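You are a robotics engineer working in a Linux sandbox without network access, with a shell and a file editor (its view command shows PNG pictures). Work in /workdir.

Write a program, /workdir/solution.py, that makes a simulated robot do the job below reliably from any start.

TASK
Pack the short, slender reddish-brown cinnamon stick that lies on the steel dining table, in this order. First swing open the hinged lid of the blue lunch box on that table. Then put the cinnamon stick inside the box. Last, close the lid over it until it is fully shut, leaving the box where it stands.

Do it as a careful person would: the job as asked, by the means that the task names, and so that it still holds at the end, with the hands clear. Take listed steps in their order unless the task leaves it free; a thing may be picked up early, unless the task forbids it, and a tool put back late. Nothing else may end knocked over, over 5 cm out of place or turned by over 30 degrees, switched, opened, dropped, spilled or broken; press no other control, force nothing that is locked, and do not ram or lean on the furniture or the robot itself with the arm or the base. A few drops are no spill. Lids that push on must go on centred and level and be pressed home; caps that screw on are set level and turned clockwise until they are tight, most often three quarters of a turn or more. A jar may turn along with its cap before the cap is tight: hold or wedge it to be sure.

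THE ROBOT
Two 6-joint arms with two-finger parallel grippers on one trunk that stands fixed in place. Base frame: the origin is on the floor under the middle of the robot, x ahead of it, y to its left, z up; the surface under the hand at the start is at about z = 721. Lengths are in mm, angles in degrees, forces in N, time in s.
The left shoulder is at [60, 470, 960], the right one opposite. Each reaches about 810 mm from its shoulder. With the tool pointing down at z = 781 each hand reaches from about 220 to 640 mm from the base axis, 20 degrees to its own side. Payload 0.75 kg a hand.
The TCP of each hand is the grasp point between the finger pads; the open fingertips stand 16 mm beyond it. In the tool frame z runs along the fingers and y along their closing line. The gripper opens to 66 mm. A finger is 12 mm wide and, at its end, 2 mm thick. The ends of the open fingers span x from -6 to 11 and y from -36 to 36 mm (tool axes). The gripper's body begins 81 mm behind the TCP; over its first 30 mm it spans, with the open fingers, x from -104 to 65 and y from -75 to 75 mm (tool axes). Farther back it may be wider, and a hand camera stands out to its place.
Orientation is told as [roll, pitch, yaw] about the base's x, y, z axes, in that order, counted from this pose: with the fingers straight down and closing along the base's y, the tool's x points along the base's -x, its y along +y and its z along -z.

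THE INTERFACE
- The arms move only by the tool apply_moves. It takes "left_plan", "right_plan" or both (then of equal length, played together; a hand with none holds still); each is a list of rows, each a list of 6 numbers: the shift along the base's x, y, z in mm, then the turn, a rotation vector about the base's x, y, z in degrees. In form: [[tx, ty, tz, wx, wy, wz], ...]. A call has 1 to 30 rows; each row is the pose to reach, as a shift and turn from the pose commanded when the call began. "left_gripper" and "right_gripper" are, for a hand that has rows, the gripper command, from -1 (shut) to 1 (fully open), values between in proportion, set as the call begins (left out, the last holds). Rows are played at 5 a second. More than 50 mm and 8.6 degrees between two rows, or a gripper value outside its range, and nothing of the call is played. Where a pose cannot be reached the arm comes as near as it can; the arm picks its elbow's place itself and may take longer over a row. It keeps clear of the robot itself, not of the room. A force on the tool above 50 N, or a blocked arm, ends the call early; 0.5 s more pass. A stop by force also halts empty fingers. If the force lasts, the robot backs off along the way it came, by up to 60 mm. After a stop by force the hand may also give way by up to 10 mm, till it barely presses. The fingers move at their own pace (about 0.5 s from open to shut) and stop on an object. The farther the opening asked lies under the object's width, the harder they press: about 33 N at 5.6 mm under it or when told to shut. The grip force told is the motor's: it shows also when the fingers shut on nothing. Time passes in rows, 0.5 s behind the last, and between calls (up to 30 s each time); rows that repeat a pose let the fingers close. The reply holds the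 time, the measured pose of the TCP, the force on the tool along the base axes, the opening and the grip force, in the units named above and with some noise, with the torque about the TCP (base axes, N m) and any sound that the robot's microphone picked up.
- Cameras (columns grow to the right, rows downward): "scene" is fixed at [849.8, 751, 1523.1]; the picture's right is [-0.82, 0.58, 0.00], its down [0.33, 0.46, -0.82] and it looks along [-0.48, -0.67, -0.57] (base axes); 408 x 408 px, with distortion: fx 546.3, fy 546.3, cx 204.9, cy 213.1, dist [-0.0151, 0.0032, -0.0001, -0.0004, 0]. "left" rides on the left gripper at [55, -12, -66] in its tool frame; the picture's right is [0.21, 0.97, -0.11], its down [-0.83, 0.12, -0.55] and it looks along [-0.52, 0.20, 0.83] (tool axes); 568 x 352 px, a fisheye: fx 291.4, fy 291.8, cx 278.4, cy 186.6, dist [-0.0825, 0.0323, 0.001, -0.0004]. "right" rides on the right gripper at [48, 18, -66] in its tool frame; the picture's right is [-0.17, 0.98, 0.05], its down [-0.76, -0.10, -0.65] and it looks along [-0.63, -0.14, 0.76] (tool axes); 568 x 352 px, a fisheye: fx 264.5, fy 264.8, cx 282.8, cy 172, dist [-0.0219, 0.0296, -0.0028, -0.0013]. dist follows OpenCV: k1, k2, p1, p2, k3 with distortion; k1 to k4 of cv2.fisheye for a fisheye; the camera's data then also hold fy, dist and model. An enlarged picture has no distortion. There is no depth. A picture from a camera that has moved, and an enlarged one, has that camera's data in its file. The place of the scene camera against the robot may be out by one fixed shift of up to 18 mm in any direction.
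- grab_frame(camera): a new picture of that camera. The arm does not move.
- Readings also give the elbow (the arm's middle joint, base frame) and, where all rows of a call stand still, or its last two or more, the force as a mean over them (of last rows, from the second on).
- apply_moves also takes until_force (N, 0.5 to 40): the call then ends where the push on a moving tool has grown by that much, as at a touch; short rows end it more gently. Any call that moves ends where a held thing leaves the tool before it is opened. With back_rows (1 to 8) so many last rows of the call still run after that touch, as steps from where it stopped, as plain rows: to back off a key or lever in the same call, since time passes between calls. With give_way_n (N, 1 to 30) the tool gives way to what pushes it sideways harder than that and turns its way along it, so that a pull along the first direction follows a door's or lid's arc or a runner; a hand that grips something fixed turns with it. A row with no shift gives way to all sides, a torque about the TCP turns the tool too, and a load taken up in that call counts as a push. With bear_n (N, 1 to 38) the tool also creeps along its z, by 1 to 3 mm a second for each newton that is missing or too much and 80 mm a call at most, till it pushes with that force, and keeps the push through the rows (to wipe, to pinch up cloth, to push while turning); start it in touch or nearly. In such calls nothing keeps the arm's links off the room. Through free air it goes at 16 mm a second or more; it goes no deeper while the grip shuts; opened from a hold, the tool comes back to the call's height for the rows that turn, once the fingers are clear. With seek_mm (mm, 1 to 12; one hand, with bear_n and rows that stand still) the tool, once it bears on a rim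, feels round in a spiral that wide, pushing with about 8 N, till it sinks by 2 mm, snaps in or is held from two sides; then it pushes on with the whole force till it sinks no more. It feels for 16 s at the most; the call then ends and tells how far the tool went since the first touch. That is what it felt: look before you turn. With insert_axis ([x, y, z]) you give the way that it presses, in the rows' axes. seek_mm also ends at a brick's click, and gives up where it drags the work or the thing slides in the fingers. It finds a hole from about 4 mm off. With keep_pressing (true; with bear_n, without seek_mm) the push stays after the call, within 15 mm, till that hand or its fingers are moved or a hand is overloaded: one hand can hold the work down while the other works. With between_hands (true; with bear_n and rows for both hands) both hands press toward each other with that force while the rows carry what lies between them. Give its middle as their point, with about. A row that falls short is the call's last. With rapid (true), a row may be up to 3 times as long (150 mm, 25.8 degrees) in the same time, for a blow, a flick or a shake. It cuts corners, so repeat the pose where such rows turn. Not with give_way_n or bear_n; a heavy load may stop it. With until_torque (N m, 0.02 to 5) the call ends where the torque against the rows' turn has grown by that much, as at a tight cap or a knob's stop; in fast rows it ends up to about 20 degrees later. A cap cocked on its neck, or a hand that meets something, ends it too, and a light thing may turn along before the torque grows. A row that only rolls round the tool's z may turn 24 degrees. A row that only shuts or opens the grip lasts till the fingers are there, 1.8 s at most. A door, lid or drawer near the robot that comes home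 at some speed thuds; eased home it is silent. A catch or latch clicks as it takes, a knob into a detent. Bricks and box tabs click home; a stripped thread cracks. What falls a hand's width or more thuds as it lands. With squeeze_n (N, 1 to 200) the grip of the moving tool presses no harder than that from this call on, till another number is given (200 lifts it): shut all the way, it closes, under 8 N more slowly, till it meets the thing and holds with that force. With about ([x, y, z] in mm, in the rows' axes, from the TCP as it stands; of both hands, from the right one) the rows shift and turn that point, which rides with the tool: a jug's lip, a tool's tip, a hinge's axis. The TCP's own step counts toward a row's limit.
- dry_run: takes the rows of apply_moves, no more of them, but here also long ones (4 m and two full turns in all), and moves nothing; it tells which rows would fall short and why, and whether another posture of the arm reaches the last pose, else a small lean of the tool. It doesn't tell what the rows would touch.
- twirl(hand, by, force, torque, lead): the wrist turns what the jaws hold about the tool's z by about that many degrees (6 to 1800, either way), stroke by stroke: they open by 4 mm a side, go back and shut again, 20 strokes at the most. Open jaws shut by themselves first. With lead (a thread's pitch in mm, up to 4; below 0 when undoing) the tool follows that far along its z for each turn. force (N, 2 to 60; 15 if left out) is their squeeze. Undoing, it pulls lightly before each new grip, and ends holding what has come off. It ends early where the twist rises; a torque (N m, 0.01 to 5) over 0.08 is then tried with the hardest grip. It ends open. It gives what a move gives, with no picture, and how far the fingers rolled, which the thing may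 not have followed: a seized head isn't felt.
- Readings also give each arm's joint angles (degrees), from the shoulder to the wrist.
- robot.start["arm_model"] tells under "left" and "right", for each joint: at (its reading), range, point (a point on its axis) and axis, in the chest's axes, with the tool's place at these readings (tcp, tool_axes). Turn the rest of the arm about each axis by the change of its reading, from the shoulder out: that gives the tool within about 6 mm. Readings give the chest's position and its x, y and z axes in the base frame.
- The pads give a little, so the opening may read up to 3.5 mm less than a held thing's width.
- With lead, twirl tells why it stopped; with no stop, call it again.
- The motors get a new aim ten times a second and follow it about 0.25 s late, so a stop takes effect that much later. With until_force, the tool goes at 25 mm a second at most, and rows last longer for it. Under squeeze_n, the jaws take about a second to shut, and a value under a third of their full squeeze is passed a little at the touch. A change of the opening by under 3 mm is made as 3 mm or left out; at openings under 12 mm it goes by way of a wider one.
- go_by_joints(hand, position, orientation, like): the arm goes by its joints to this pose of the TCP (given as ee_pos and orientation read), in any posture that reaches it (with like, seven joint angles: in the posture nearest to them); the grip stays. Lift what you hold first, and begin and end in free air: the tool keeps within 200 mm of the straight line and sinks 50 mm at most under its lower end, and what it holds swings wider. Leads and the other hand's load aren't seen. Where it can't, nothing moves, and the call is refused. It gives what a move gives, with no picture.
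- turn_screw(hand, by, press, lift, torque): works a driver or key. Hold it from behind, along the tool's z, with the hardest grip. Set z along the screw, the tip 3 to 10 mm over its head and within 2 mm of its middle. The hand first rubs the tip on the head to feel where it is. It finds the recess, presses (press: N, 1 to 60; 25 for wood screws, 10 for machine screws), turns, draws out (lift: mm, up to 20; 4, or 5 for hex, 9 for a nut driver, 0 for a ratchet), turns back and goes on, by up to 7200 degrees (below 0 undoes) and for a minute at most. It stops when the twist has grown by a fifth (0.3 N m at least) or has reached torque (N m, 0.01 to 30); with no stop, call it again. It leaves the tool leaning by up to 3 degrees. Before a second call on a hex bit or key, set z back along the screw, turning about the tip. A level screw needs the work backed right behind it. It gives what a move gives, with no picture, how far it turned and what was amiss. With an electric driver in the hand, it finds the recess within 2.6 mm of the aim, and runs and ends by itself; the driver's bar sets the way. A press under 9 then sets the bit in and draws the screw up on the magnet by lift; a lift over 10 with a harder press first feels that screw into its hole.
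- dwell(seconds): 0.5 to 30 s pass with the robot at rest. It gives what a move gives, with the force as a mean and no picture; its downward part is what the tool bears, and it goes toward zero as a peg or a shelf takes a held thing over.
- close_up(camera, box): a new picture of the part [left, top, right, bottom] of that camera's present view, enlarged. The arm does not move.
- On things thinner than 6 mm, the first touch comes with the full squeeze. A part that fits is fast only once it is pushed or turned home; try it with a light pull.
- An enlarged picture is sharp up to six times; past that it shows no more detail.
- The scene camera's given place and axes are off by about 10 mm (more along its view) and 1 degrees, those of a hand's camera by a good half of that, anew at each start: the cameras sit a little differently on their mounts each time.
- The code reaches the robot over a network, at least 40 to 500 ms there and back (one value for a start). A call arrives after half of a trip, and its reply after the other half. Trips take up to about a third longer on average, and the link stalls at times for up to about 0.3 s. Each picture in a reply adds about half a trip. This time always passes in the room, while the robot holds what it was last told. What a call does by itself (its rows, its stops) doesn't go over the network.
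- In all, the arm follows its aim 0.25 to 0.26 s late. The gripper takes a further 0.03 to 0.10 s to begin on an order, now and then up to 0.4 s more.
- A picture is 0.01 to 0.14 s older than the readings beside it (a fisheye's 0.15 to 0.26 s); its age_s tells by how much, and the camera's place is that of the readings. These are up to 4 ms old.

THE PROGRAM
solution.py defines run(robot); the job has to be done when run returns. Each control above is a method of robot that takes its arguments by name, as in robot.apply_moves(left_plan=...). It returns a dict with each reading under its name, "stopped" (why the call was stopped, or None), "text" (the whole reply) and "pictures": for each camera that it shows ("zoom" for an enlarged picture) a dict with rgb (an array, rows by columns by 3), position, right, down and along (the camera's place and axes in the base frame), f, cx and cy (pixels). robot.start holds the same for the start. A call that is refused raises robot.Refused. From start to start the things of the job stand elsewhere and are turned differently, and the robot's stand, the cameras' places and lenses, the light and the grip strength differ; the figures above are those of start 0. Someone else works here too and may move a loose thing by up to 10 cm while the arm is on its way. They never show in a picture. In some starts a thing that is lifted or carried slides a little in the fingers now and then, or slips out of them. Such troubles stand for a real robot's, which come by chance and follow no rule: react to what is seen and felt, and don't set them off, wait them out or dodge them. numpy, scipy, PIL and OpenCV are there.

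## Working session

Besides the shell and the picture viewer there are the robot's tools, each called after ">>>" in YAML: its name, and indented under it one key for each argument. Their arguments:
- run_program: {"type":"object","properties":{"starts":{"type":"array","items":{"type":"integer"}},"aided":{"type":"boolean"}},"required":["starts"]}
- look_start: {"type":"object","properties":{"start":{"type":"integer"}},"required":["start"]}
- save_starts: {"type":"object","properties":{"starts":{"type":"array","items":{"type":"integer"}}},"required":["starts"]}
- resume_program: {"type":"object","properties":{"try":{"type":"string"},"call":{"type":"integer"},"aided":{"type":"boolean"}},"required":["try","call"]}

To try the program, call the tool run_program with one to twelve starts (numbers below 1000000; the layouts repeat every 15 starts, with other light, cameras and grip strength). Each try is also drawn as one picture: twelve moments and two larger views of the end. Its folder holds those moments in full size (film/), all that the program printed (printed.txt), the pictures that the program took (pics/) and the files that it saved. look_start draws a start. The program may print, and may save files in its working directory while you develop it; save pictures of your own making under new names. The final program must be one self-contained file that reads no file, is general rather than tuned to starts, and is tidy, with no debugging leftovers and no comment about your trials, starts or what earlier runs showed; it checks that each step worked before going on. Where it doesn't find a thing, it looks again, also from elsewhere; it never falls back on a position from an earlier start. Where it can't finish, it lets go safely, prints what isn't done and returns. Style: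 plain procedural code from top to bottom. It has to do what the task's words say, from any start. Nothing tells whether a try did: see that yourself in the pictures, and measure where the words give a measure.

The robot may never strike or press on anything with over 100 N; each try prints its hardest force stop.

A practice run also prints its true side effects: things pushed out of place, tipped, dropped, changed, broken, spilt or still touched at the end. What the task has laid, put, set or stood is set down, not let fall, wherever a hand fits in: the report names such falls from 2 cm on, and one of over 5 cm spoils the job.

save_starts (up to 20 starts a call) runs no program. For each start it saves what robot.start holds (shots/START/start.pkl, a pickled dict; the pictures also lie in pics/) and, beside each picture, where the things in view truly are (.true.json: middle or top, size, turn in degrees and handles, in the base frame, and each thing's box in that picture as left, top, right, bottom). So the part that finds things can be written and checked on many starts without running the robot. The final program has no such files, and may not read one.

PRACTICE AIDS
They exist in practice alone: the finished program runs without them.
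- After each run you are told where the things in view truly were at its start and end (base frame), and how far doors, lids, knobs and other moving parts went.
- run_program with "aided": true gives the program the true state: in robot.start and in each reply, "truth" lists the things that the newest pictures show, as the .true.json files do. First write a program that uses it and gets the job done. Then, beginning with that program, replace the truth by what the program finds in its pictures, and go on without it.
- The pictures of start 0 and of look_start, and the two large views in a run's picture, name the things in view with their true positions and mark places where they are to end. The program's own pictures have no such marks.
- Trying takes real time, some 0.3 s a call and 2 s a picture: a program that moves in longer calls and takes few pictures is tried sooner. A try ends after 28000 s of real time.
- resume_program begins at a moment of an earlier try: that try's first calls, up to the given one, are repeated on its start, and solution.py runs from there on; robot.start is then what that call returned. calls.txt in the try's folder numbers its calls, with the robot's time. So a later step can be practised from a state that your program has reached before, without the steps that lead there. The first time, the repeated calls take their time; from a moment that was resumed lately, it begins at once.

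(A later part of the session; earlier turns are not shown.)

```bash
cd /workdir && wc -l src/*.py && cat src/a_head.py src/b_move.py
```

```text
  194 src/a_head.py
  260 src/b_move.py
  320 src/c_see.py
   57 src/d_stick.py
  681 src/e_task.py
 1512 total
"""Open the lunch box, lay the cinnamon stick in it and press the lid shut.

The box is light and its catch is stiff. So one hand backs the box up from behind while the
other sets one fingertip on the body's rim, the other under the lid's lip, and twists. It props
the lid up, and the first hand swings it with its open fingers as a fork.
Lengths are in mm, angles in degrees, forces in N.
"""
from contextlib import suppress
from functools import lru_cache
from itertools import compress, groupby, product
from types import SimpleNamespace

import cv2
import numpy as np
from scipy.optimize import least_squares
from scipy.spatial import ConvexHull
from scipy.spatial.distance import cdist
from scipy.spatial.transform import Rotation

X, Y, Z = np.eye(3)
SIDE = {"left": 1, "right": -1}
OTHER = {"left": "right", "right": "left"}
S = SimpleNamespace()  # the robot, its last readings, the arms' aims and what is known of the room


class Setback(Exception):
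    """A step did not work."""


# ---------------------------------------------------------------- geometry

def unit(v):
    return v / (np.linalg.norm(v, axis=-1, keepdims=True) + 1e-12)


def rot(axis, degrees=1.0):
    return cv2.Rodrigues(np.radians(degrees) * np.asarray(axis, float))[0]


def turn_between(first, second):
    return Rotation.from_matrix(second @ first.T).as_rotvec(degrees=True)


def heading(v):
    return np.degrees(np.arctan2(v[1], v[0]))


def pointing(azimuth, dip, roll=0.0):
    """Tool axes for fingers that point along an azimuth and dip below level."""
    return rot(Z, azimuth) @ rot(Y, 90 + dip) @ rot(Z, roll)


def raised(place, height, back=0.0):
    """A pose lifted, and drawn back along the fingers."""
    return place[0] + Z * height - place[1] @ Z * back, place[1]


def corners(xs, ys, zs):
    return np.array(list(product(xs, ys, zs)), float)


def ring(half_length, half_width, radius, z):
    t = np.linspace(0, np.pi / 2, 7)
    arc = np.c_[half_length + radius * (np.cos(t) - 1), half_width + radius * (np.sin(t) - 1), 0 * t + z]
    return np.concatenate([arc * [a, b, 1] for a in (1, -1) for b in (1, -1)])


def bar(xs, y, z, radius):
    return np.array([[x, y + radius * np.cos(t), z + radius * np.sin(t)]
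                     for x in xs for t in np.arange(10) * np.pi / 5])


def finger(side, opening):
    """Corners of one finger in the tool frame; the first four are its tip."""
    shape = np.array([[-1.25, -1.5, 16], [8.05, -1.5, 16], [-1.25, .95, 16], [8.05, .95, 16],
                      [-11.8, 1.25, -14], [18, 1.25, -14], [-8, 13.9, -14], [13.95, 13.9, -14],
                      [-26, 5, -55], [30, 5, -50], [-20, 28, -45], [23, 28, -42],
                      [-26, 5, -80], [26, 5, -80], [-26, 28, -80], [26, 28, -80]])
    return (shape + Y * opening / 2) * [1, side, 1]


# The lunch box's proportions as convex parts, for a length of 200. Its front faces -y.
BODY = np.r_[ring(90.2, 58, 18.7, 0), ring(94.5, 60.3, 23, 3.2), ring(100, 65.8, 25.1, 40.8)]
LID = np.r_[ring(98.3, 63.3, 24, 41), ring(100, 65.8, 25.1, 43.9), ring(97.2, 63, 22.3, 64.3),
            ring(94.1, 59.9, 19.2, 67.4), ring(74.5, 40.3, 8, 68.5)]
LIP = np.r_[bar((-31.7, 31.7), -67.4, 47.4, 4.1), bar((-31.7, 31.7), -64, 47.4, 4.1)]
FLAP = np.r_[corners((-22.8, 22.8), (-63.2, -65.7), [22]), corners((-22.8, 22.8), (-65.8, -68.3), [41])]
KNUCKLE = bar((37.3, 74.2), 66.7, 40.3, 3.8)
HINGE = np.array([0, 67.5, 42.6])
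BODY_FACES, LID_FACES = (np.unique(ConvexHull(p).equations.round(3), axis=0) for p in (BODY, LID))
AJAR, LID_OPEN = 1.3, 105.0
FRICTION_RADIUS = 95  # how far from its middle the sliding box rubs on the table

# One estimate holds the box (x, y, table height, yaw, scale, lid angle), the scene camera's
# error, and each arm's joint errors: a lasting part, and one that changes with the posture.
BOX, SCENE = np.arange(6), np.arange(6, 12)
LASTING = {"left": np.arange(12, 18), "right": np.arange(18, 24)}
PASSING = {"left": np.arange(24, 30), "right": np.arange(30, 36)}
BOX_SPREAD = [40, 40, 8, 10, .08, .5]
SCENE_SPREAD = [9, 9, 9, .7, .7, .7]
LASTING_SPREAD = [1.2, 1.2, 1.5, 3, 2, 3]
PASSING_SPREAD = [.15, .2, .25, .5, .5, .5]


def swung(points, lid):
    return (points - HINGE) @ rot(X, -lid).T + HINGE


def from_box(points, box):
    return box[4] * np.asarray(points, float) @ rot(Z, box[3]).T + box[:3]


def box_shift(first, second):
    """How far two places of the box lie apart; a turn counts too."""
    return np.linalg.norm((first[:4] - second[:4]) * [1, 1, 0, 1.5])


def box_parts(box):
    parts = BODY, swung(LID, box[5]), swung(LIP, box[5]), KNUCKLE, KNUCKLE * [-1, 1, 1]
    return [from_box(part, box) for part in parts]


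def box_gap(points, box):
    """How far points of the base frame lie from the box's hollow body and from its lid."""
    local = (points - box[:3]) @ rot(Z, box[3]) / box[4]
    body = local @ BODY_FACES[:, :3].T + BODY_FACES[:, 3]
    body = np.maximum(body.max(1), -3 - body[:, BODY_FACES[:, 2] < .9].max(1))
    lid = (swung(local, -box[5]) @ LID_FACES[:, :3].T + LID_FACES[:, 3]).max(1)
    return np.minimum(body, lid) * box[4]


# ---------------------------------------------------------------- arms

UPPER_ARM, FOREARM, HAND, BEND = 305.9, 299.8, 199.85, 11.24


def shoulder(hand):
    return np.array([60, 470 * SIDE[hand], 960.0])


def links(hand, q):
    """Elbow, wrist and tool axes for six joint angles."""
    side = SIDE[hand]
    waist = rot(Z, -side * q[0])
    elbow = shoulder(hand) + waist @ rot(Y, q[1] + BEND) @ Z * UPPER_ARM
    fore = waist @ rot(Y, q[1] + q[2])
    axes = fore @ rot(Z, -side * q[3]) @ rot(Y, q[4]) @ rot(Z, -side * q[5])
    return elbow, elbow + fore @ Z * FOREARM, axes


def forward(hand, q):
    _, wrist, axes = links(hand, q)
    return wrist + axes @ Z * HAND, axes


def inverse(hand, position, axes, bend=1):
    """Joint angles for a pose, with the wrist bent one way (1) or the other (-1). None where it is too far."""
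    side = SIDE[hand]
    wrist = position - axes @ Z * HAND - shoulder(hand)
    far = np.linalg.norm(wrist)
    if not 100 < far < UPPER_ARM + FOREARM:
        return None
    lift = np.arccos((UPPER_ARM ** 2 + far ** 2 - FOREARM ** 2) / (2 * UPPER_ARM * far))
    fold = np.arccos((UPPER_ARM ** 2 + FOREARM ** 2 - far ** 2) / (2 * UPPER_ARM * FOREARM))
    q1 = np.degrees(np.arccos(wrist[2] / far) - lift) - BEND
    q2 = 180 - np.degrees(fold) + BEND
    m = (rot(Z, heading(wrist)) @ rot(Y, q1 + q2)).T @ axes
    return np.array([-side * heading(wrist), q1, q2, -side * heading(bend * m[:, 2]),
                     bend * np.degrees(np.arccos(np.clip(m[2, 2], -1, 1))), -side * heading(bend * m[2] * [-1, 1, 1])])


def read_pose(hand):
    turn = Rotation.from_euler("xyz", S.last[hand + "_orientation"], degrees=True).as_matrix()
    return np.array(S.last[hand + "_ee_pos"], float), turn @ np.diag([-1.0, 1, -1])


def read_joints(hand):
    told = np.delete(S.last[hand + "_joint angles"], 2)
    finer = inverse(hand, *read_pose(hand), np.sign(told[4]))
    return finer if finer is not None and np.abs(finer - told).max() < 2 else told


def joint_error(hand):
    return S.known[LASTING[hand]] + S.known[PASSING[hand]]


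def joints(hand):
    return read_joints(hand) + joint_error(hand)


def pose(hand):
    return forward(hand, joints(hand))


# ---------------------------------------------------------------- planning

LOWEST, HIGHEST = np.array([-170, -95, 22, -168, -100, -170]), np.array([170, 68, 165, 168, 122, 170])
PALM = np.r_[corners((-30, 30), (-75, -38, 0, 38, 75), (-81, -111)), corners((-104, -65), (-25, 25), (-81, -120)),
             corners((40, 65), (-28, 28), (-50, -80))]
TRUNK_EDGE = 183, 835  # x and z


def arm_balls(hand, q, opening):
    """Middles and radii of balls that cover an arm. The first 16 are the fingers' ends."""
    elbow, wrist, axes = links(hand, q)
    fingers = np.stack([finger(1, opening), finger(-1, opening)], 1).reshape(-1, 3)
    tool = np.r_[fingers, PALM, [[0, 0, -135], [0, 0, -165]]]
    along = np.linspace(0, 1, 8)[:, None]
    middles = np.r_[(tool + Z * HAND) @ axes.T + wrist, wrist + (elbow - wrist) * along]
    return middles, np.r_[np.zeros(len(tool) - 2), np.full(10, 38)]


def gap_between(first, second):
    return (cdist(first[0], second[0]) - first[1][:, None] - second[1]).min() - 25


def trunk_gap(middles, radii):
    return ((middles[:, [0, 2]] - TRUNK_EDGE).max(1) - radii).min()


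def clearance(hand, q, opening, box, beside=None, working=False):
    """The least gap from an arm to the box, the table, low things on it, the trunk and the balls beside it.

    The fingers' ends of a working hand count only against the trunk, which the robot avoids by its readings."""
    balls = arm_balls(hand, q, opening)
    trunk = trunk_gap(*balls)
    if trunk < 50:
        trunk = min(trunk, trunk_gap(*arm_balls(hand, q - joint_error(hand), opening)))
    middles, radii = (part[16 * working:] for part in balls)
    aside = np.linalg.norm(middles[:, :2] - box[:2], axis=1) - 210
    gaps = [box_gap(middles, box), middles[:, 2] - box[2]]
    if S.stick is not None:
        aside = np.minimum(aside, np.linalg.norm(middles[:, :2] - S.stick.mean(0)[:2], axis=1) - 90)
        gaps.append(cdist(middles, np.linspace(*S.stick, 5)).min(1) - 12)
    gaps.append(np.maximum(middles[:, 2] - box[2] - 60, -aside))
    gap = min((np.min(gaps, 0) - radii).min(), trunk)
    return gap if beside is None else min(gap, gap_between(balls, beside))


def leeway(hand, q):
    """By how many degrees the joints stay within their ranges, and the wrist away from straight."""
    told = q - joint_error(hand)
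    return min((told - LOWEST).min(), (HIGHEST - told).min(), abs(told[4]) - 10)


def tightness(hand, path):
    return max(0, 15 - min(leeway(hand, q) for q in path))


def solve(hand, poses, bend, margin=0.0):
    """Joint angles along a run of poses, or None where the arm cannot follow it."""
    path = []
    for position, axes in poses:
        q = inverse(hand, position, axes, bend)
        if q is None or leeway(hand, q) < margin or path and np.abs(q - path[-1]).max() > 70:
            return None
        path.append(q)
    return path


def workable(hand, poses, opening, box, room):
    """Joint angles for a run of working poses that leave so much room, with the better bend of the wrist; or None."""
    paths = [path for path in (solve(hand, poses, bend) for bend in (1, -1)) if path]
    if paths and all(clearance(hand, q, opening, box, working=True) > room for q in paths[0]):
        return max(paths, key=lambda path: min(leeway(hand, q) for q in path))
    return None


def ranked(plans):
    return sorted(plans, key=lambda plan: plan.cost)


def cheapest(plans, goal):
    plan = min(plans, key=lambda plan: plan.cost, default=None)
    if not plan:
        raise Setback("no arm reaches " + goal)
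    note('PLAN', goal, brief(plan)) #D
    return plan


def balls_now(hand):
    return arm_balls(hand, joints(hand), S.last[hand + "_opening"])


def stepped(hand, stations, step=28):
    """Joint angles through the stations, close enough together to be rows."""
    path = []
    for a, b in zip(stations, stations[1:]):
        poses = [forward(hand, q) for q in np.linspace(a, b, 7)]
        count = 6 * max(max(np.linalg.norm(p - o) / step, np.linalg.norm(turn_between(r, s)) / 5)
                        for (p, r), (o, s) in zip(poses, poses[1:]))
        path += list(np.linspace(a, b, int(max(count, np.abs(b - a).max() / 7)) + 2)[1:])
    return path


def route(hand, goal, opening):
    """A free way by the joints: straight if that is clear, else over two raised stations."""
    start, beside, dice = joints(hand), balls_now(OTHER[hand]), np.random.default_rng(0)
    ends = [(q, clearance(hand, q, opening, S.known[BOX], beside)) for q in (start, goal)]

    def free(q):
        need = min(42 - attempt / 80, *(gap - 2 + .5 * np.abs(q - end).max() for end, gap in ends))
        return clearance(hand, q, opening, S.known[BOX], beside) > need

    for attempt in range(1500):
        detours = [q - np.eye(6)[1] * dice.uniform(0, 15 + attempt / 30) + dice.normal(0, 1 + attempt / 50, 6)
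                   for q in (start, goal) if attempt]
        if all(leeway(hand, q) > 0 and free(q) for q in detours):
            path = stepped(hand, [start, *detours, goal])
            if all(map(free, path)):
                return path
    raise Setback("no free way for the %s arm" % hand)


# ---------------------------------------------------------------- moving

PLAY = np.array([.18, 1, .42, .3, .25, .1])  # how far each joint trails its aim
STIFFNESS = np.array([2.6, 4, 4, 1.3, 1.5, .3])  # N m for each degree
TIP = np.array([3.4, 0, 16])


def strain(hand, q, force, at=TIP):
    """How far the joints must be aimed past q for a point of the tool to push with a force."""
    points = [position + axes @ at for position, axes in (forward(hand, q + d) for d in np.eye(7, 6) * .01)]
    return (points[:6] - points[6]) @ force / np.radians(10) / STIFFNESS


def come_to_rest(hand, lead):
    """Take the joints as they stand for the aim that has been reached. This also takes up the arm's sag."""
    S.aim[hand], S.lead[hand], S.sent[hand] = read_joints(hand), lead, read_joints(hand) + lead


def take_reply(reply):
    S.last = reply
    S.touched |= any(box_gap(balls_now(hand)[0], S.known).min() < 10 for hand in SIDE)
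    if reply["stopped"]:
        for hand in SIDE:
            come_to_rest(hand, np.zeros(6))
        raise Setback(reply["stopped"])


def play(paths, strains=None, opening=None, **options):
    """Play joint paths, one for each hand named."""
    for first in range(0, max(map(len, paths.values())), 30):
        before = {hand: read_joints(hand) for hand in paths}
        for hand, path in paths.items():
            origin, axes = forward(hand, S.sent[hand])
            rows = options[hand + "_plan"] = []
            for k, q in list(enumerate(path - joint_error(hand)))[first:first + 30]:
                S.lead[hand] = (S.lead[hand] + (10 * (q - S.aim[hand])).clip(-PLAY, PLAY)).clip(-PLAY, PLAY)
                S.aim[hand], S.sent[hand] = q, q + S.lead[hand] + (strains[hand][k] if strains else 0)
                position, turned = forward(hand, S.sent[hand])
                rows.append(np.r_[position - origin, turn_between(axes, turned)].tolist())
            if opening is not None:
                options[hand + "_gripper"] = opening / 33 - 1
        take_reply(S.robot.apply_moves(**options))
        for hand in () if strains else paths:
            now = read_joints(hand)
            come_to_rest(hand, np.where(np.abs(now - before[hand]) > .15, np.sign(S.lead[hand]) * PLAY,
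                                        np.clip(S.sent[hand] - now, -PLAY, PLAY)))


def follow(hand, path, opening=None):
    play({hand: path + path[-1:]}, opening=opening)


def bear_down(hand, path, forces):
    play({hand: path}, {hand: [strain(hand, q, -Z * force) for q, force in zip(path, forces)]})


def grip(hand, opening, squeeze):
    play({hand: [joints(hand)] * 14}, opening=opening, squeeze_n=squeeze)


def travel(hand, goal, opening=None):
    """Go to a posture through free air. Rows cannot steer the wrist through straight; its joints can."""
    error = joint_error(hand)
    path = [joints(hand)] + route(hand, goal, S.last[hand + "_opening"] if opening is None else opening)
    for k, (bent, leg) in enumerate(groupby(path, lambda q: np.sign(int((q - error)[4] / 9)))):
        leg = list(leg)
        if bent and k:
            position, axes = forward(hand, leg[0] - error)
            angles = Rotation.from_matrix(axes * [-1, 1, -1]).as_euler("xyz", degrees=True)
            take_reply(S.robot.go_by_joints(hand=hand, position=position.tolist(), orientation=angles.tolist(),
                                            like=np.insert(leg[0] - error, 2, 0).tolist()))
            come_to_rest(hand, S.lead[hand])
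        for first in range(0, len(leg) * abs(bent), 14):
            follow(hand, leg[first:first + 14], opening)


def line(start, end, step):
    turn = turn_between(start[1], end[1])
    count = int(max(np.linalg.norm(end[0] - start[0]) / step, np.linalg.norm(turn) / 4)) + 2
    return [(start[0] + (end[0] - start[0]) * f, rot(turn * f) @ start[1]) for f in np.arange(1, count + 1) / count]


def reach(hand, poses):
    path = solve(hand, poses, np.sign(read_joints(hand)[4]), -6)
    if path is None:
        raise Setback("the %s arm cannot reach that far" % hand)
    return path


def glide(hand, position, axes, step=8, opening=None):
    """Move the tool along a straight line."""
    follow(hand, reach(hand, line(pose(hand), (position, axes), step)), opening)


def settle(hand, position, axes):
    """Glide to a pose in free air, and make up for what the soft joints leave over."""
    for _ in range(3):
        glide(hand, position, axes)
        miss = np.linalg.norm(pose(hand)[0] - position)
        if miss < 2 and np.linalg.norm(turn_between(pose(hand)[1], axes)) < 1.5:
            break
    if miss > 15:
        raise Setback("the %s hand does not get to its place" % hand)


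def load(hand):
    return S.last[hand + "_force"][2]


def touch_down(hand):
    """Lower the tool until it is felt to bear on something."""
    start, free = pose(hand), np.clip(load(hand), 7, 15)
    for drop in np.arange(2, start[0][2] - S.known[2] + 15, 2):
        bear_down(hand, reach(hand, [raised(start, -drop)] * 2), [0, 0])
        if load(hand) > free + 5:
            break


def ease_off(hand, force):
    """Take all but this force off a tool that bears on something."""
    come_to_rest(hand, np.zeros(6))
    still, lift = [joints(hand)] * 2, 0
    while load(hand) > force and lift < 30:
        lift += .5 + (load(hand) - force) / 2
        bear_down(hand, still, [-lift] * 2)
    come_to_rest(hand, np.zeros(6))


def park(hand):
    goal = inverse(hand, np.array([330, 340 * SIDE[hand], 1060]), pointing(0, 90))
    if np.abs(goal - joints(hand)).max() > 10:
        travel(hand, goal)


def stand_clear(_=None):
    for hand in SIDE:
        park(hand)
    return True
```

```bash
cd /workdir && cat src/e_task.py | head -420
```

```text
# ---------------------------------------------------------------- looking round

LATCHED = {0: .3}
PLAIN = .75  # so much of the box's outline matches in a plain view


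def gaze(hand, target, azimuth, dip, distance):
    """A view of a point from a hand's camera, as nearly along the given direction as the arm allows."""
    park(OTHER[hand])
    now, beside, choices = joints(hand), balls_now(OTHER[hand]), []
    for turn, steeper, roll, farther in product(range(-180, 180, 20), (-15, 0, 15), range(0, 360, 45), (-30, 0, 80, 200)):
        sight = pointing(azimuth + turn, dip + steeper, roll)
        axes = sight @ rot(Y, 26)
        q = inverse(hand, target - sight @ Z * (distance + farther) - axes @ [52, 0, -66], axes)
        if q is not None and leeway(hand, q) > 5 and q[2] > 38:
            choices.append((abs(turn) + abs(steeper) + abs(farther) / 2 + np.abs(q - now).sum() / 20, q))
    for _, q in sorted(choices, key=lambda choice: choice[0]):
        if clearance(hand, q, 66, S.known[BOX], beside) > 35:
            travel(hand, q, 66)
            return take_view(hand)
    raise Setback("the %s hand finds no place to look from" % hand)


def nearer_hand(point):
    return "left" if point[1] > 0 else "right"


def start_estimate(box):
    S.known = np.r_[box, np.zeros(30)]
    S.spread = np.diag(np.square(BOX_SPREAD + SCENE_SPREAD + LASTING_SPREAD * 2 + PASSING_SPREAD * 2))


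def overviews():
    """Views of the whole table, with the arms here and there."""
    yield take_view("scene")
    stand_clear()
    yield take_view("scene")
    for hand, side in SIDE.items():
        yield gaze(hand, np.array([460, 100 * side, S.known[2]]), -30 * side, 60, 420)


def survey(_):
    """Find the box and which way it faces, and learn how the cameras and arms truly stand."""
    start_estimate(S.known[BOX])
    if not any(adopt(box_fits(view, LATCHED, 0, 75)) for view in overviews()):
        raise Setback("the lunch box was not found")
    note('scene', box_err()) #D
    stand_clear()
    middle = from_box([0, 0, 35], S.known)
    views = [zoom_view(take_view("scene"), middle, 170)]
    for hand in SIDE:
        own, azimuth = [take_view(hand)], heading(middle - shoulder(hand))
        across = (S.known[3] - azimuth) % 180 - 90
        for turn, dip in ((across, 35), (across - 80 * np.sign(across), 45), (across / 2, 75)):
            own.append(gaze(hand, middle, azimuth + turn, dip, 250))
        S.seat[hand] = seat_camera(own)
        note('seat', hand, S.seat[hand]) #D
        views += own[1:]
    start_estimate(S.known[BOX])
    votes = [front_evidence(view) for view in views if adopt(box_fits(view, LATCHED, 0, 75)) and view["camera"] in SIDE]
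    note('votes', np.array(votes)) #D
    facing = unit(S.known[:2]) @ rot(Z, S.known[3])[:2, 1]
    S.known[3] += 180 * (sum(votes) + 2 * facing < 0)
    start_estimate(S.known[BOX])
    matched = [view["camera"] for view in views if adopt([fit_box(view, S.known[BOX], 0, .3, 40)])]
    note('fit', matched, box_err(), joint_error('left'), joint_error('right')) #D
    if min(map(matched.count, SIDE)) < 2:
        raise Setback("the lunch box was not seen plainly")
    S.home = S.known[BOX]
    find_stick(views[1:])
    return True


def find_stick(views):
    """Place the stick where two views from different sides show one; look round until they do."""
    stand_clear()
    views, sightings, S.stick = [take_view("scene")] + views, [], None
    places = [np.array([x, y * side, S.known[2]]) for x, y in ((320, 80), (320, 200), (480, 100), (480, 260))
              for side in (1, -1)] * 2
    for _ in range(24):
        if not views and places:
            place = places.pop(0)
            views = [gaze(nearer_hand(place), place, S.dice.uniform(-60, 60), 65, 320)]
        if not views:
            break
        view = views.pop(0)
        for ends in sticks_in(view):
            sight = unit(ends.mean(0) - camera_pose(view)[0])
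            for other, other_sight in sightings:
                parallel = abs(unit(ends[1] - ends[0]) @ unit(other[1] - other[0])) > .95
                if parallel and np.linalg.norm((ends - other).mean(0)) < 40 and sight @ other_sight < .95:
                    S.stick = ends
                    note('stick', stick_err()) #D
                    return
            sightings.append((ends, sight))
            places.insert(0, ends.mean(0))
    raise Setback("the cinnamon stick was not found")


def refit_box(view, lids):
    """Bring the estimate up to date from a new view. A box that others have moved belongs where it stands now."""
    before = S.known[BOX]
    match = adopt(box_fits(view, lids, 8 if S.touched else 1))
    note('check', view['camera'], bool(match), float(match), box_err(), view['camera'] in SIDE and joint_error(view['camera'])) #D
    if box_shift(before, S.known) > 20 and not S.touched:
        S.home += S.known[BOX] - before
    S.touched &= match < PLAIN
    return match


def likely_lids(view):
    score = likeness(view, blue_mask(view))
    best = max((AJAR, 15, 30, 45, 60, 80, LID_OPEN), key=lambda lid: score(np.r_[S.known[:5], lid]))
    return {best: 12, AJAR: 3, LID_OPEN: 2}


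def look_at_lid():
    """Look at the box from its front until there is no doubt. Tells by how much its lid is open: 0 if it is latched."""
    first, match = nearer_hand(from_box([0, -200, 0], S.known)), 0
    for hand, (turn, dip, distance) in product((first, OTHER[first]), ((0, 35, 270), (25, 35, 290), (-35, 45, 360))):
        before, earlier = S.known[BOX], match
        view = gaze(hand, from_box([0, 0, 45 + before[5] / 3], before), before[3] + 90 + turn, dip, distance)
        match = refit_box(view, likely_lids(view))
        sure = match > PLAIN and abs(S.known[5] - AJAR) > .6
        if box_shift(before, S.known) < 15 and (sure or match and earlier):
            note('LID', S.known[5], true_box()[5]) #D
            S.known[5] *= S.known[5] > AJAR
            return S.known[5]
    raise Setback("the lunch box is out of sight")


def approach(hand, start):
    """Go to the posture that a piece of work starts from, and make sure that the box is still in its place."""
    travel(hand, start, 66)
    before = S.known[BOX]
    if not refit_box(take_view(hand), {before[5]: .3 + before[5] / 60}):
        raise Setback("the %s hand does not see the box" % hand)
    if box_shift(before, S.known) > 20:
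        raise Setback("the box has been moved")
    return S.known[BOX]


# ---------------------------------------------------------------- pressing and pushing with shut fingers

def touching(box, spot, axes):
    """The pose that sets the fingertips on a spot of the box; the spot and the axes are in its frame."""
    axes = rot(Z, box[3]) @ axes
    return from_box(spot, box) - axes @ TIP, axes


def press_plans(box, spot):
    for hand, azimuth, dip, roll in product(SIDE, range(0, 360, 20), (85, 70, 55, 40), (0, 180)):
        axes = pointing(azimuth, dip, roll)
        place = touching(box, spot, axes)
        path = workable(hand, [raised(place, 40, 40), place, raised(place, 40)], 0, box, 10)
        if path:
            cost = 1.5 * tightness(hand, path) - dip / 2 + S.dice.uniform(0, 5)
            yield SimpleNamespace(cost=cost, hand=hand, axes=axes, start=path[0])


def press_shut():
    """Press on the lid over its catch, harder and harder, until that clicks. Tells whether it did."""
    spot = [0, -46, 72]
    plan = cheapest(press_plans(S.known[BOX], spot), "the lid's top")
    park(OTHER[plan.hand])
    place = touching(approach(plan.hand, plan.start), spot, plan.axes)
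    glide(plan.hand, *raised(place, 30), opening=0)
    settle(plan.hand, *raised(place, 10))
    still, force, clicked = reach(plan.hand, [place]), 0, False
    while force < 40 and not clicked:
        force += 4
        bear_down(plan.hand, still * 2, [force - 2, force])
        clicked = "click" in S.last["text"]
    note('PRESS', force) #D
    bear_down(plan.hand, still * 5, np.linspace(force, 0, 5))
    glide(plan.hand, *raised(place, 40))
    return clicked


@lru_cache(None)
def wall_touches():
    """Ways for shut fingers to meet the middle of the lid's rear wall, in the box's frame.

    The contact is a point of the tool; the slope tells how steeply it bears down."""
    fingers = np.array([finger(1, 2), finger(-1, 2)])
    edges, touches = np.linspace(fingers[:, :-4], fingers[:, 4:], 30).reshape(-1, 3), []
    skews = np.unique(np.outer((1, -1), (0, 25, 45, 60, 70, 80, 90, 110, 135, 165)))
    for skew, dip, roll in product(skews, (28, 42, 56, 80), range(0, 360, 90)):
        axes = pointing(skew - 90, dip, roll)
        x, y, z = ((edges - TIP) @ axes.T + Z * 51).T
        depths, higher = (np.interp(z + lift, LID[6::28, 2], LID[6::28, 1], right=-99) - y for lift in (0, 8))
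        k, slope = depths.argmax(), np.degrees(np.arctan((depths.max() - higher.max()) / 8))
        touches.append(SimpleNamespace(tip=np.array([-x[k] / 2, depths[k], 51]), axes=axes, contact=edges[k], slope=slope,
                                       cost=slope + abs(x[k]) / 2 + abs(skew) / 10 + abs(dip - 40) / 5))
        touches[-1].how = int(skew), dip, roll, round(x[k]), round(slope) #D
    return ranked(touch for touch in touches if touch.slope < 72)


def at_wall(box, touch, along, gap=0, wall=0):
    """The pose of a touch so far along a wall. The walls count in quarter turns from the rear one."""
    turn = rot(Z, 90 * wall)
    return touching(box, turn @ (touch.tip + [along, gap + 34 * (wall % 2), 0]), turn @ touch.axes)


def off_stick(box):
    return S.stick is None or box_gap(S.stick, box).min() > 25


def pushes(box, goal, wall, along):
    """Pushes on one spot of a wall that bring the shut box nearer a place and keep it off the stick.

    The box goes square to that wall, and turns where the push misses its middle."""
    frame = rot(Z, box[3] + 90 * wall)
    for distance in range(8, 150, 4):
        turn = -along * distance / (along ** 2 + FRICTION_RADIUS ** 2)
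        place = box + np.r_[frame @ [turn / 2, -1, 0] * (distance + turn * along), np.degrees(turn), 0, 0]
        if box_shift(place, goal) < box_shift(box, goal) - 4 and abs(turn) < .27 and off_stick(place):
            cost = 4 * box_shift(place, goal) + 2 * abs(place[3] - goal[3])
            yield SimpleNamespace(cost=cost, wall=wall, along=along, shift=-distance * frame @ Y, place=place)


def push_plans(box, goal):
    """The best way to push the box toward a place, for each spot on its walls."""
    for wall, lever in product(range(4), (0, -.5, .5, -1, 1)):
        along = lever * (60, 32)[wall % 2]
        choices, plans = ranked(pushes(box, goal, wall, along)), []
        for touch, hand in product(wall_touches(), SIDE):
            if not choices or len(plans) > 20:
                break
            start, (position, axes) = (at_wall(box, touch, along, gap, wall) for gap in (15, 0))
            path = workable(hand, [raised(start, 35, 25), start], 0, box, 3)
            for push in choices if path else ():
                end = position + push.shift, axes
                if solve(hand, [start, end, raised(end, 45)], np.sign(path[0][4]), 2):
                    cost = push.cost + touch.cost + 2 * tightness(hand, path) + S.dice.uniform(0, 3)
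                    plans.append(SimpleNamespace(cost=cost, hand=hand, touch=touch, push=push, start=path[0]))
                    break
        yield from ranked(plans)[:1]


def push_routes(box, goal):
    """First pushes toward a place. Their cost takes in the push that has to follow."""
    for plan in push_plans(box, goal):
        plan.cost += min([0] + [25 + sequel.cost - plan.push.cost for sequel in push_plans(plan.push.place, goal)])
        yield plan


def push_box(goal):
    before = S.known[BOX]
    plan = cheapest(push_routes(before, goal), "the box's wall")
    hand, push = plan.hand, plan.push
    note('GOAL', (goal - before)[[0, 1, 3]], push.wall, push.along, (push.place - before)[[0, 1, 3]], plan.touch.how) #D
    park(OTHER[hand])
    box = approach(hand, plan.start)
    start, (position, axes) = (at_wall(box, plan.touch, push.along, gap, push.wall) for gap in (15, 0))
    glide(hand, *raised(start, 30), opening=0)
    settle(hand, *start)
    glide(hand, position + push.shift, axes, 4)
    S.known[BOX], S.touched = box + push.place - before, True
    glide(hand, start[0] + push.shift + Z * 45, axes)


# ---------------------------------------------------------------- the catch

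CLAW, CLAW_OPENING, LIP_END = np.array([-1.25, 0, 16]), 32, 33


def prising(box, end, dip, twist, push):
    """The pose that sets the fingertips' upper corners either side of one end of the lip."""
    inward = rot(Z, box[3]) @ Y
    axes = rot(inward, -end * twist) @ pointing(heading(inward), dip)
    return from_box([end * LIP_END, -66.8, 41.5], box) + inward * push - axes @ CLAW, axes


def catch_plans(box):
    """Ways for the two arms to take the box between them."""
    touches = [touch for touch in wall_touches() if touch.cost < 39]
    for (front, rear), end in product(OTHER.items(), (1, -1)):
        for dip in (45, 50, 40, 55):
            poses = [prising(box, end, dip, *stage) for stage in ((28, -20), (28, 3), (8, 3), (-15, 3))]
            ahead = workable(front, [raised(poses[0], 25, 35), *poses], CLAW_OPENING, box, -4)
            if ahead:
                break
        for touch, aside in product(touches, (0, 12)) if ahead else ():
            along = end * (LIP_END + aside)
            poses = [raised(at_wall(box, touch, along, 12), 35, 25), at_wall(box, touch, along)]
            behind = workable(rear, poses, 0, box, 0)
            if behind:
                cost = touch.cost + abs(dip - 46) + (aside + tightness(front, ahead) + tightness(rear, behind)) / 2
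                yield SimpleNamespace(cost=cost, front=front, end=end, dip=dip, touch=touch, along=along,
                                      starts={front: ahead[0], rear: behind[0]})


def release_catch(plan, squeeze):
    front, rear, claw, stop = plan.front, OTHER[plan.front], (plan.end, plan.dip), (plan.touch, plan.along)
    park(front)
    approach(rear, plan.starts[rear])
    box = approach(front, plan.starts[front])
    glide(rear, *raised(at_wall(box, *stop, 12), 30), opening=0)
    settle(rear, *at_wall(box, *stop, 7))
    glide(rear, *at_wall(box, *stop), 3)
    glide(front, *prising(box, *claw, 28, -20), opening=CLAW_OPENING)
    settle(front, *prising(box, *claw, 28, -9))
    glide(front, *prising(box, *claw, 28, 3), 3)
    inward = rot(Z, box[3]) @ unit(np.array([plan.along - plan.end * LIP_END, 130, 0]))
    held = reach(rear, [at_wall(box, *stop)])
    holds = {front: SimpleNamespace(way=inward, down=.1, contact=CLAW, lowest=np.inf),
             rear: SimpleNamespace(way=-inward, down=.3, contact=plan.touch.contact, lowest=0)}

    def bear(twists, forces):
        """Squeeze the box and twist the claw. A hand that is borne upward presses down the harder."""
        paths = {front: reach(front, [prising(box, *claw, twist, 3) for twist in twists]), rear: held * len(twists)}
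        play(paths, {hand: [strain(hand, q, (hold.way - hold.down * Z) * force, hold.contact)
                            for q, force in zip(paths[hand], forces)] for hand, hold in holds.items()})
        for hand, hold in holds.items():
            height = pose(hand)[0][2] - forward(hand, paths[hand][-1])[0][2]
            hold.lowest = min(hold.lowest, height)
            hold.down = min(hold.down + (height - hold.lowest) / 40, .65)

    bear([28] * 4, np.linspace(2, 10, 4))
    for twist, force in zip((25, 22, 18), np.linspace(10, squeeze, 4)[1:]):
        bear([twist + 1.5, twist], [force - 1, force])
    for twist in range(15, -16, -3):
        bear([twist + 1.5, twist], [squeeze] * 2)
    bear([twist] * 6, np.linspace(squeeze, 0, 6))
    glide(front, *prising(box, *claw, twist, -20))
    glide(front, *raised(pose(front), 40))
    glide(rear, *raised(at_wall(box, *stop, 12), 35, 25))


# ---------------------------------------------------------------- swinging the lid

# A swing's stages are the lid's angle and how deep its rim lies in the fork. Spots on the rim are x, y and the
# heading that points inward. Tilts are those of the fingers against the lid, the best first; the gap follows them.
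RIM_SPOTS = [(0, -66, 90), (-50, -66, 90), (50, -66, 90), (-92.5, -58.5, 45), (92.5, -58.5, 135),
             (-100, -25, 0), (100, -25, 180)]
PROPPING = SimpleNamespace(stages=[(1, -20), (1, 3), (7, 5), (15, 7), (25, 9), (25, -20)], spots=RIM_SPOTS[:1],
                           shut_tilts=(20, 30, 40, 50), wide_tilts=(-60,), gaps=(66, 66, 66))
RAISING = SimpleNamespace(stages=[(17, -20), (17, 25), (35, 25), (55, 25), (80, 25), (101, 25), (101, -20)],
                          spots=RIM_SPOTS[3:], shut_tilts=(20, 30, 40), wide_tilts=(0, 12, -12, -24, -35), gaps=(32, 44, 66))
LOWERING = SimpleNamespace(stages=[(105, -20), (105, 25), (80, 25), (55, 25), (30, 20), (14, 12), (7, 5), (5, -20)],
                           spots=RIM_SPOTS, shut_tilts=(50, 42), wide_tilts=(0, 12, -12, -24, -35), gaps=(32, 44, 66))


def from_angle(swing, lid):
    """What is left of a swing from this angle of the lid on."""
    rest = [stage for stage in swing.stages[2:] if (stage[0] - lid) * np.sign(swing.stages[-1][0] - lid) > 3]
    return SimpleNamespace(**vars(swing) | {"stages": [(lid, -20), (lid, 25)] + rest})


def slant_at(fork, lid):
    return np.add(fork.shut, np.subtract(fork.wide, fork.shut) * max(lid - 5, 0) / 100)


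def fork_gap(fork, lid):
    return np.interp(slant_at(fork, lid)[1], (-35, 0, 40), fork.gaps)


def forking(box, fork, lid, depth):
    """The pose that has the lid's rim on the lower finger, so far from its tip, and the other finger above the lid."""
    (x, y, inward), (skew, tilt) = fork.spot, slant_at(fork, lid)
    depth += (depth > 20) * max(0, -fork.wide[1]) / 4
    axes = rot(Z, box[3]) @ rot(X, -lid) @ pointing(inward, tilt, -90 * fork.lower) @ rot(Y, skew)
    return from_box(swung([x, y, 41], lid), box) - axes @ [3.4, fork.lower * fork_gap(fork, lid) / 2, 16 - depth], axes


def swing_plans(box, swing):
    """Ways for a fork to go along with the lid. It may turn on the rim between shut and wide open."""
    lids = np.array([lid for lid, _ in swing.stages[:1] + swing.stages + swing.stages[-1:]])
    plans = []
    for hand, spot, lower, bend in product(SIDE, swing.spots, (1, -1), (1, -1)):
        def best_forks(slants, part):
            forks = []
            for shut, wide in slants:
                fork = SimpleNamespace(hand=hand, spot=spot, lower=lower, shut=shut, wide=wide, gaps=swing.gaps)
                poses = [forking(box, fork, *stage) for stage in swing.stages]
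                path = solve(hand, compress([raised(poses[0], 10, 40), *poses, raised(poses[-1], 10, 40)], part), bend)
                if path and all(clearance(hand, q, 66, np.r_[box[:5], lid], None, True) > 5 for q, lid in zip(path, lids[part])):
                    askew = np.abs([shut[0] / 2, wide[0] / 2, shut[1] - swing.shut_tilts[0], wide[1] - swing.wide_tilts[0]])
                    fork.path, fork.cost = path, askew.sum() / 2 + tightness(hand, path) + S.dice.uniform(0, 3)
                    forks.append(fork)
            return ranked(forks)[:4]

        shuts, wides = (list(product((0, -20, 20, -40, 40), tilts)) for tilts in (swing.shut_tilts, swing.wide_tilts))
        shuts = [fork.shut for fork in best_forks(product(shuts, wides[:1]), lids == lids.min())]
        wides = [fork.wide for fork in best_forks(product(shuts[:1], wides), lids == lids.max())]
        plans += best_forks(product(shuts, wides), lids > 0)
    return plans


def raising_plans(box):
    """Ways for one hand to prop the lid up by its lip while the other sets its fork on the rim."""
    plans = []
    for prop, fork in product(swing_plans(box, PROPPING), swing_plans(box, RAISING)):
        if prop.hand != fork.hand and all(gap_between(arm_balls(prop.hand, p, 66), arm_balls(fork.hand, q, 66)) > 5
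                                          for p, q in product(prop.path, fork.path[:4])):
            plans.append(SimpleNamespace(cost=prop.cost + fork.cost, prop=prop, fork=fork))
    return plans


def swing_lid(box, fork, stages):
    for first, second in zip(stages, stages[1:]):
        steps = np.linspace(first, second, int(np.abs(np.subtract(first, second)).max() / 2.5) + 3)[1:]
        opening = 66 if first[0] == second[0] else fork_gap(fork, second[0])
        follow(fork.hand, reach(fork.hand, [forking(box, fork, *step) for step in steps]), opening)
        S.known[5] = second[0]
    if stages[-1][1] < 0:
        glide(fork.hand, *raised(pose(fork.hand), 10, 40))


def raise_lid(plan):
    prop, fork = plan.prop, plan.fork
    park(prop.hand)
    approach(fork.hand, fork.path[0])
    propped = approach(prop.hand, prop.path[0])
    settle(prop.hand, *forking(propped, prop, *PROPPING.stages[0]))
    swing_lid(propped, prop, PROPPING.stages[:-1])
    if not refit_box(take_view(fork.hand), {22: 8, AJAR: 3}) or S.known[5] < 14:
        swing_lid(propped, prop, PROPPING.stages[-2::-1])
        raise Setback("the lid did not come up")
```

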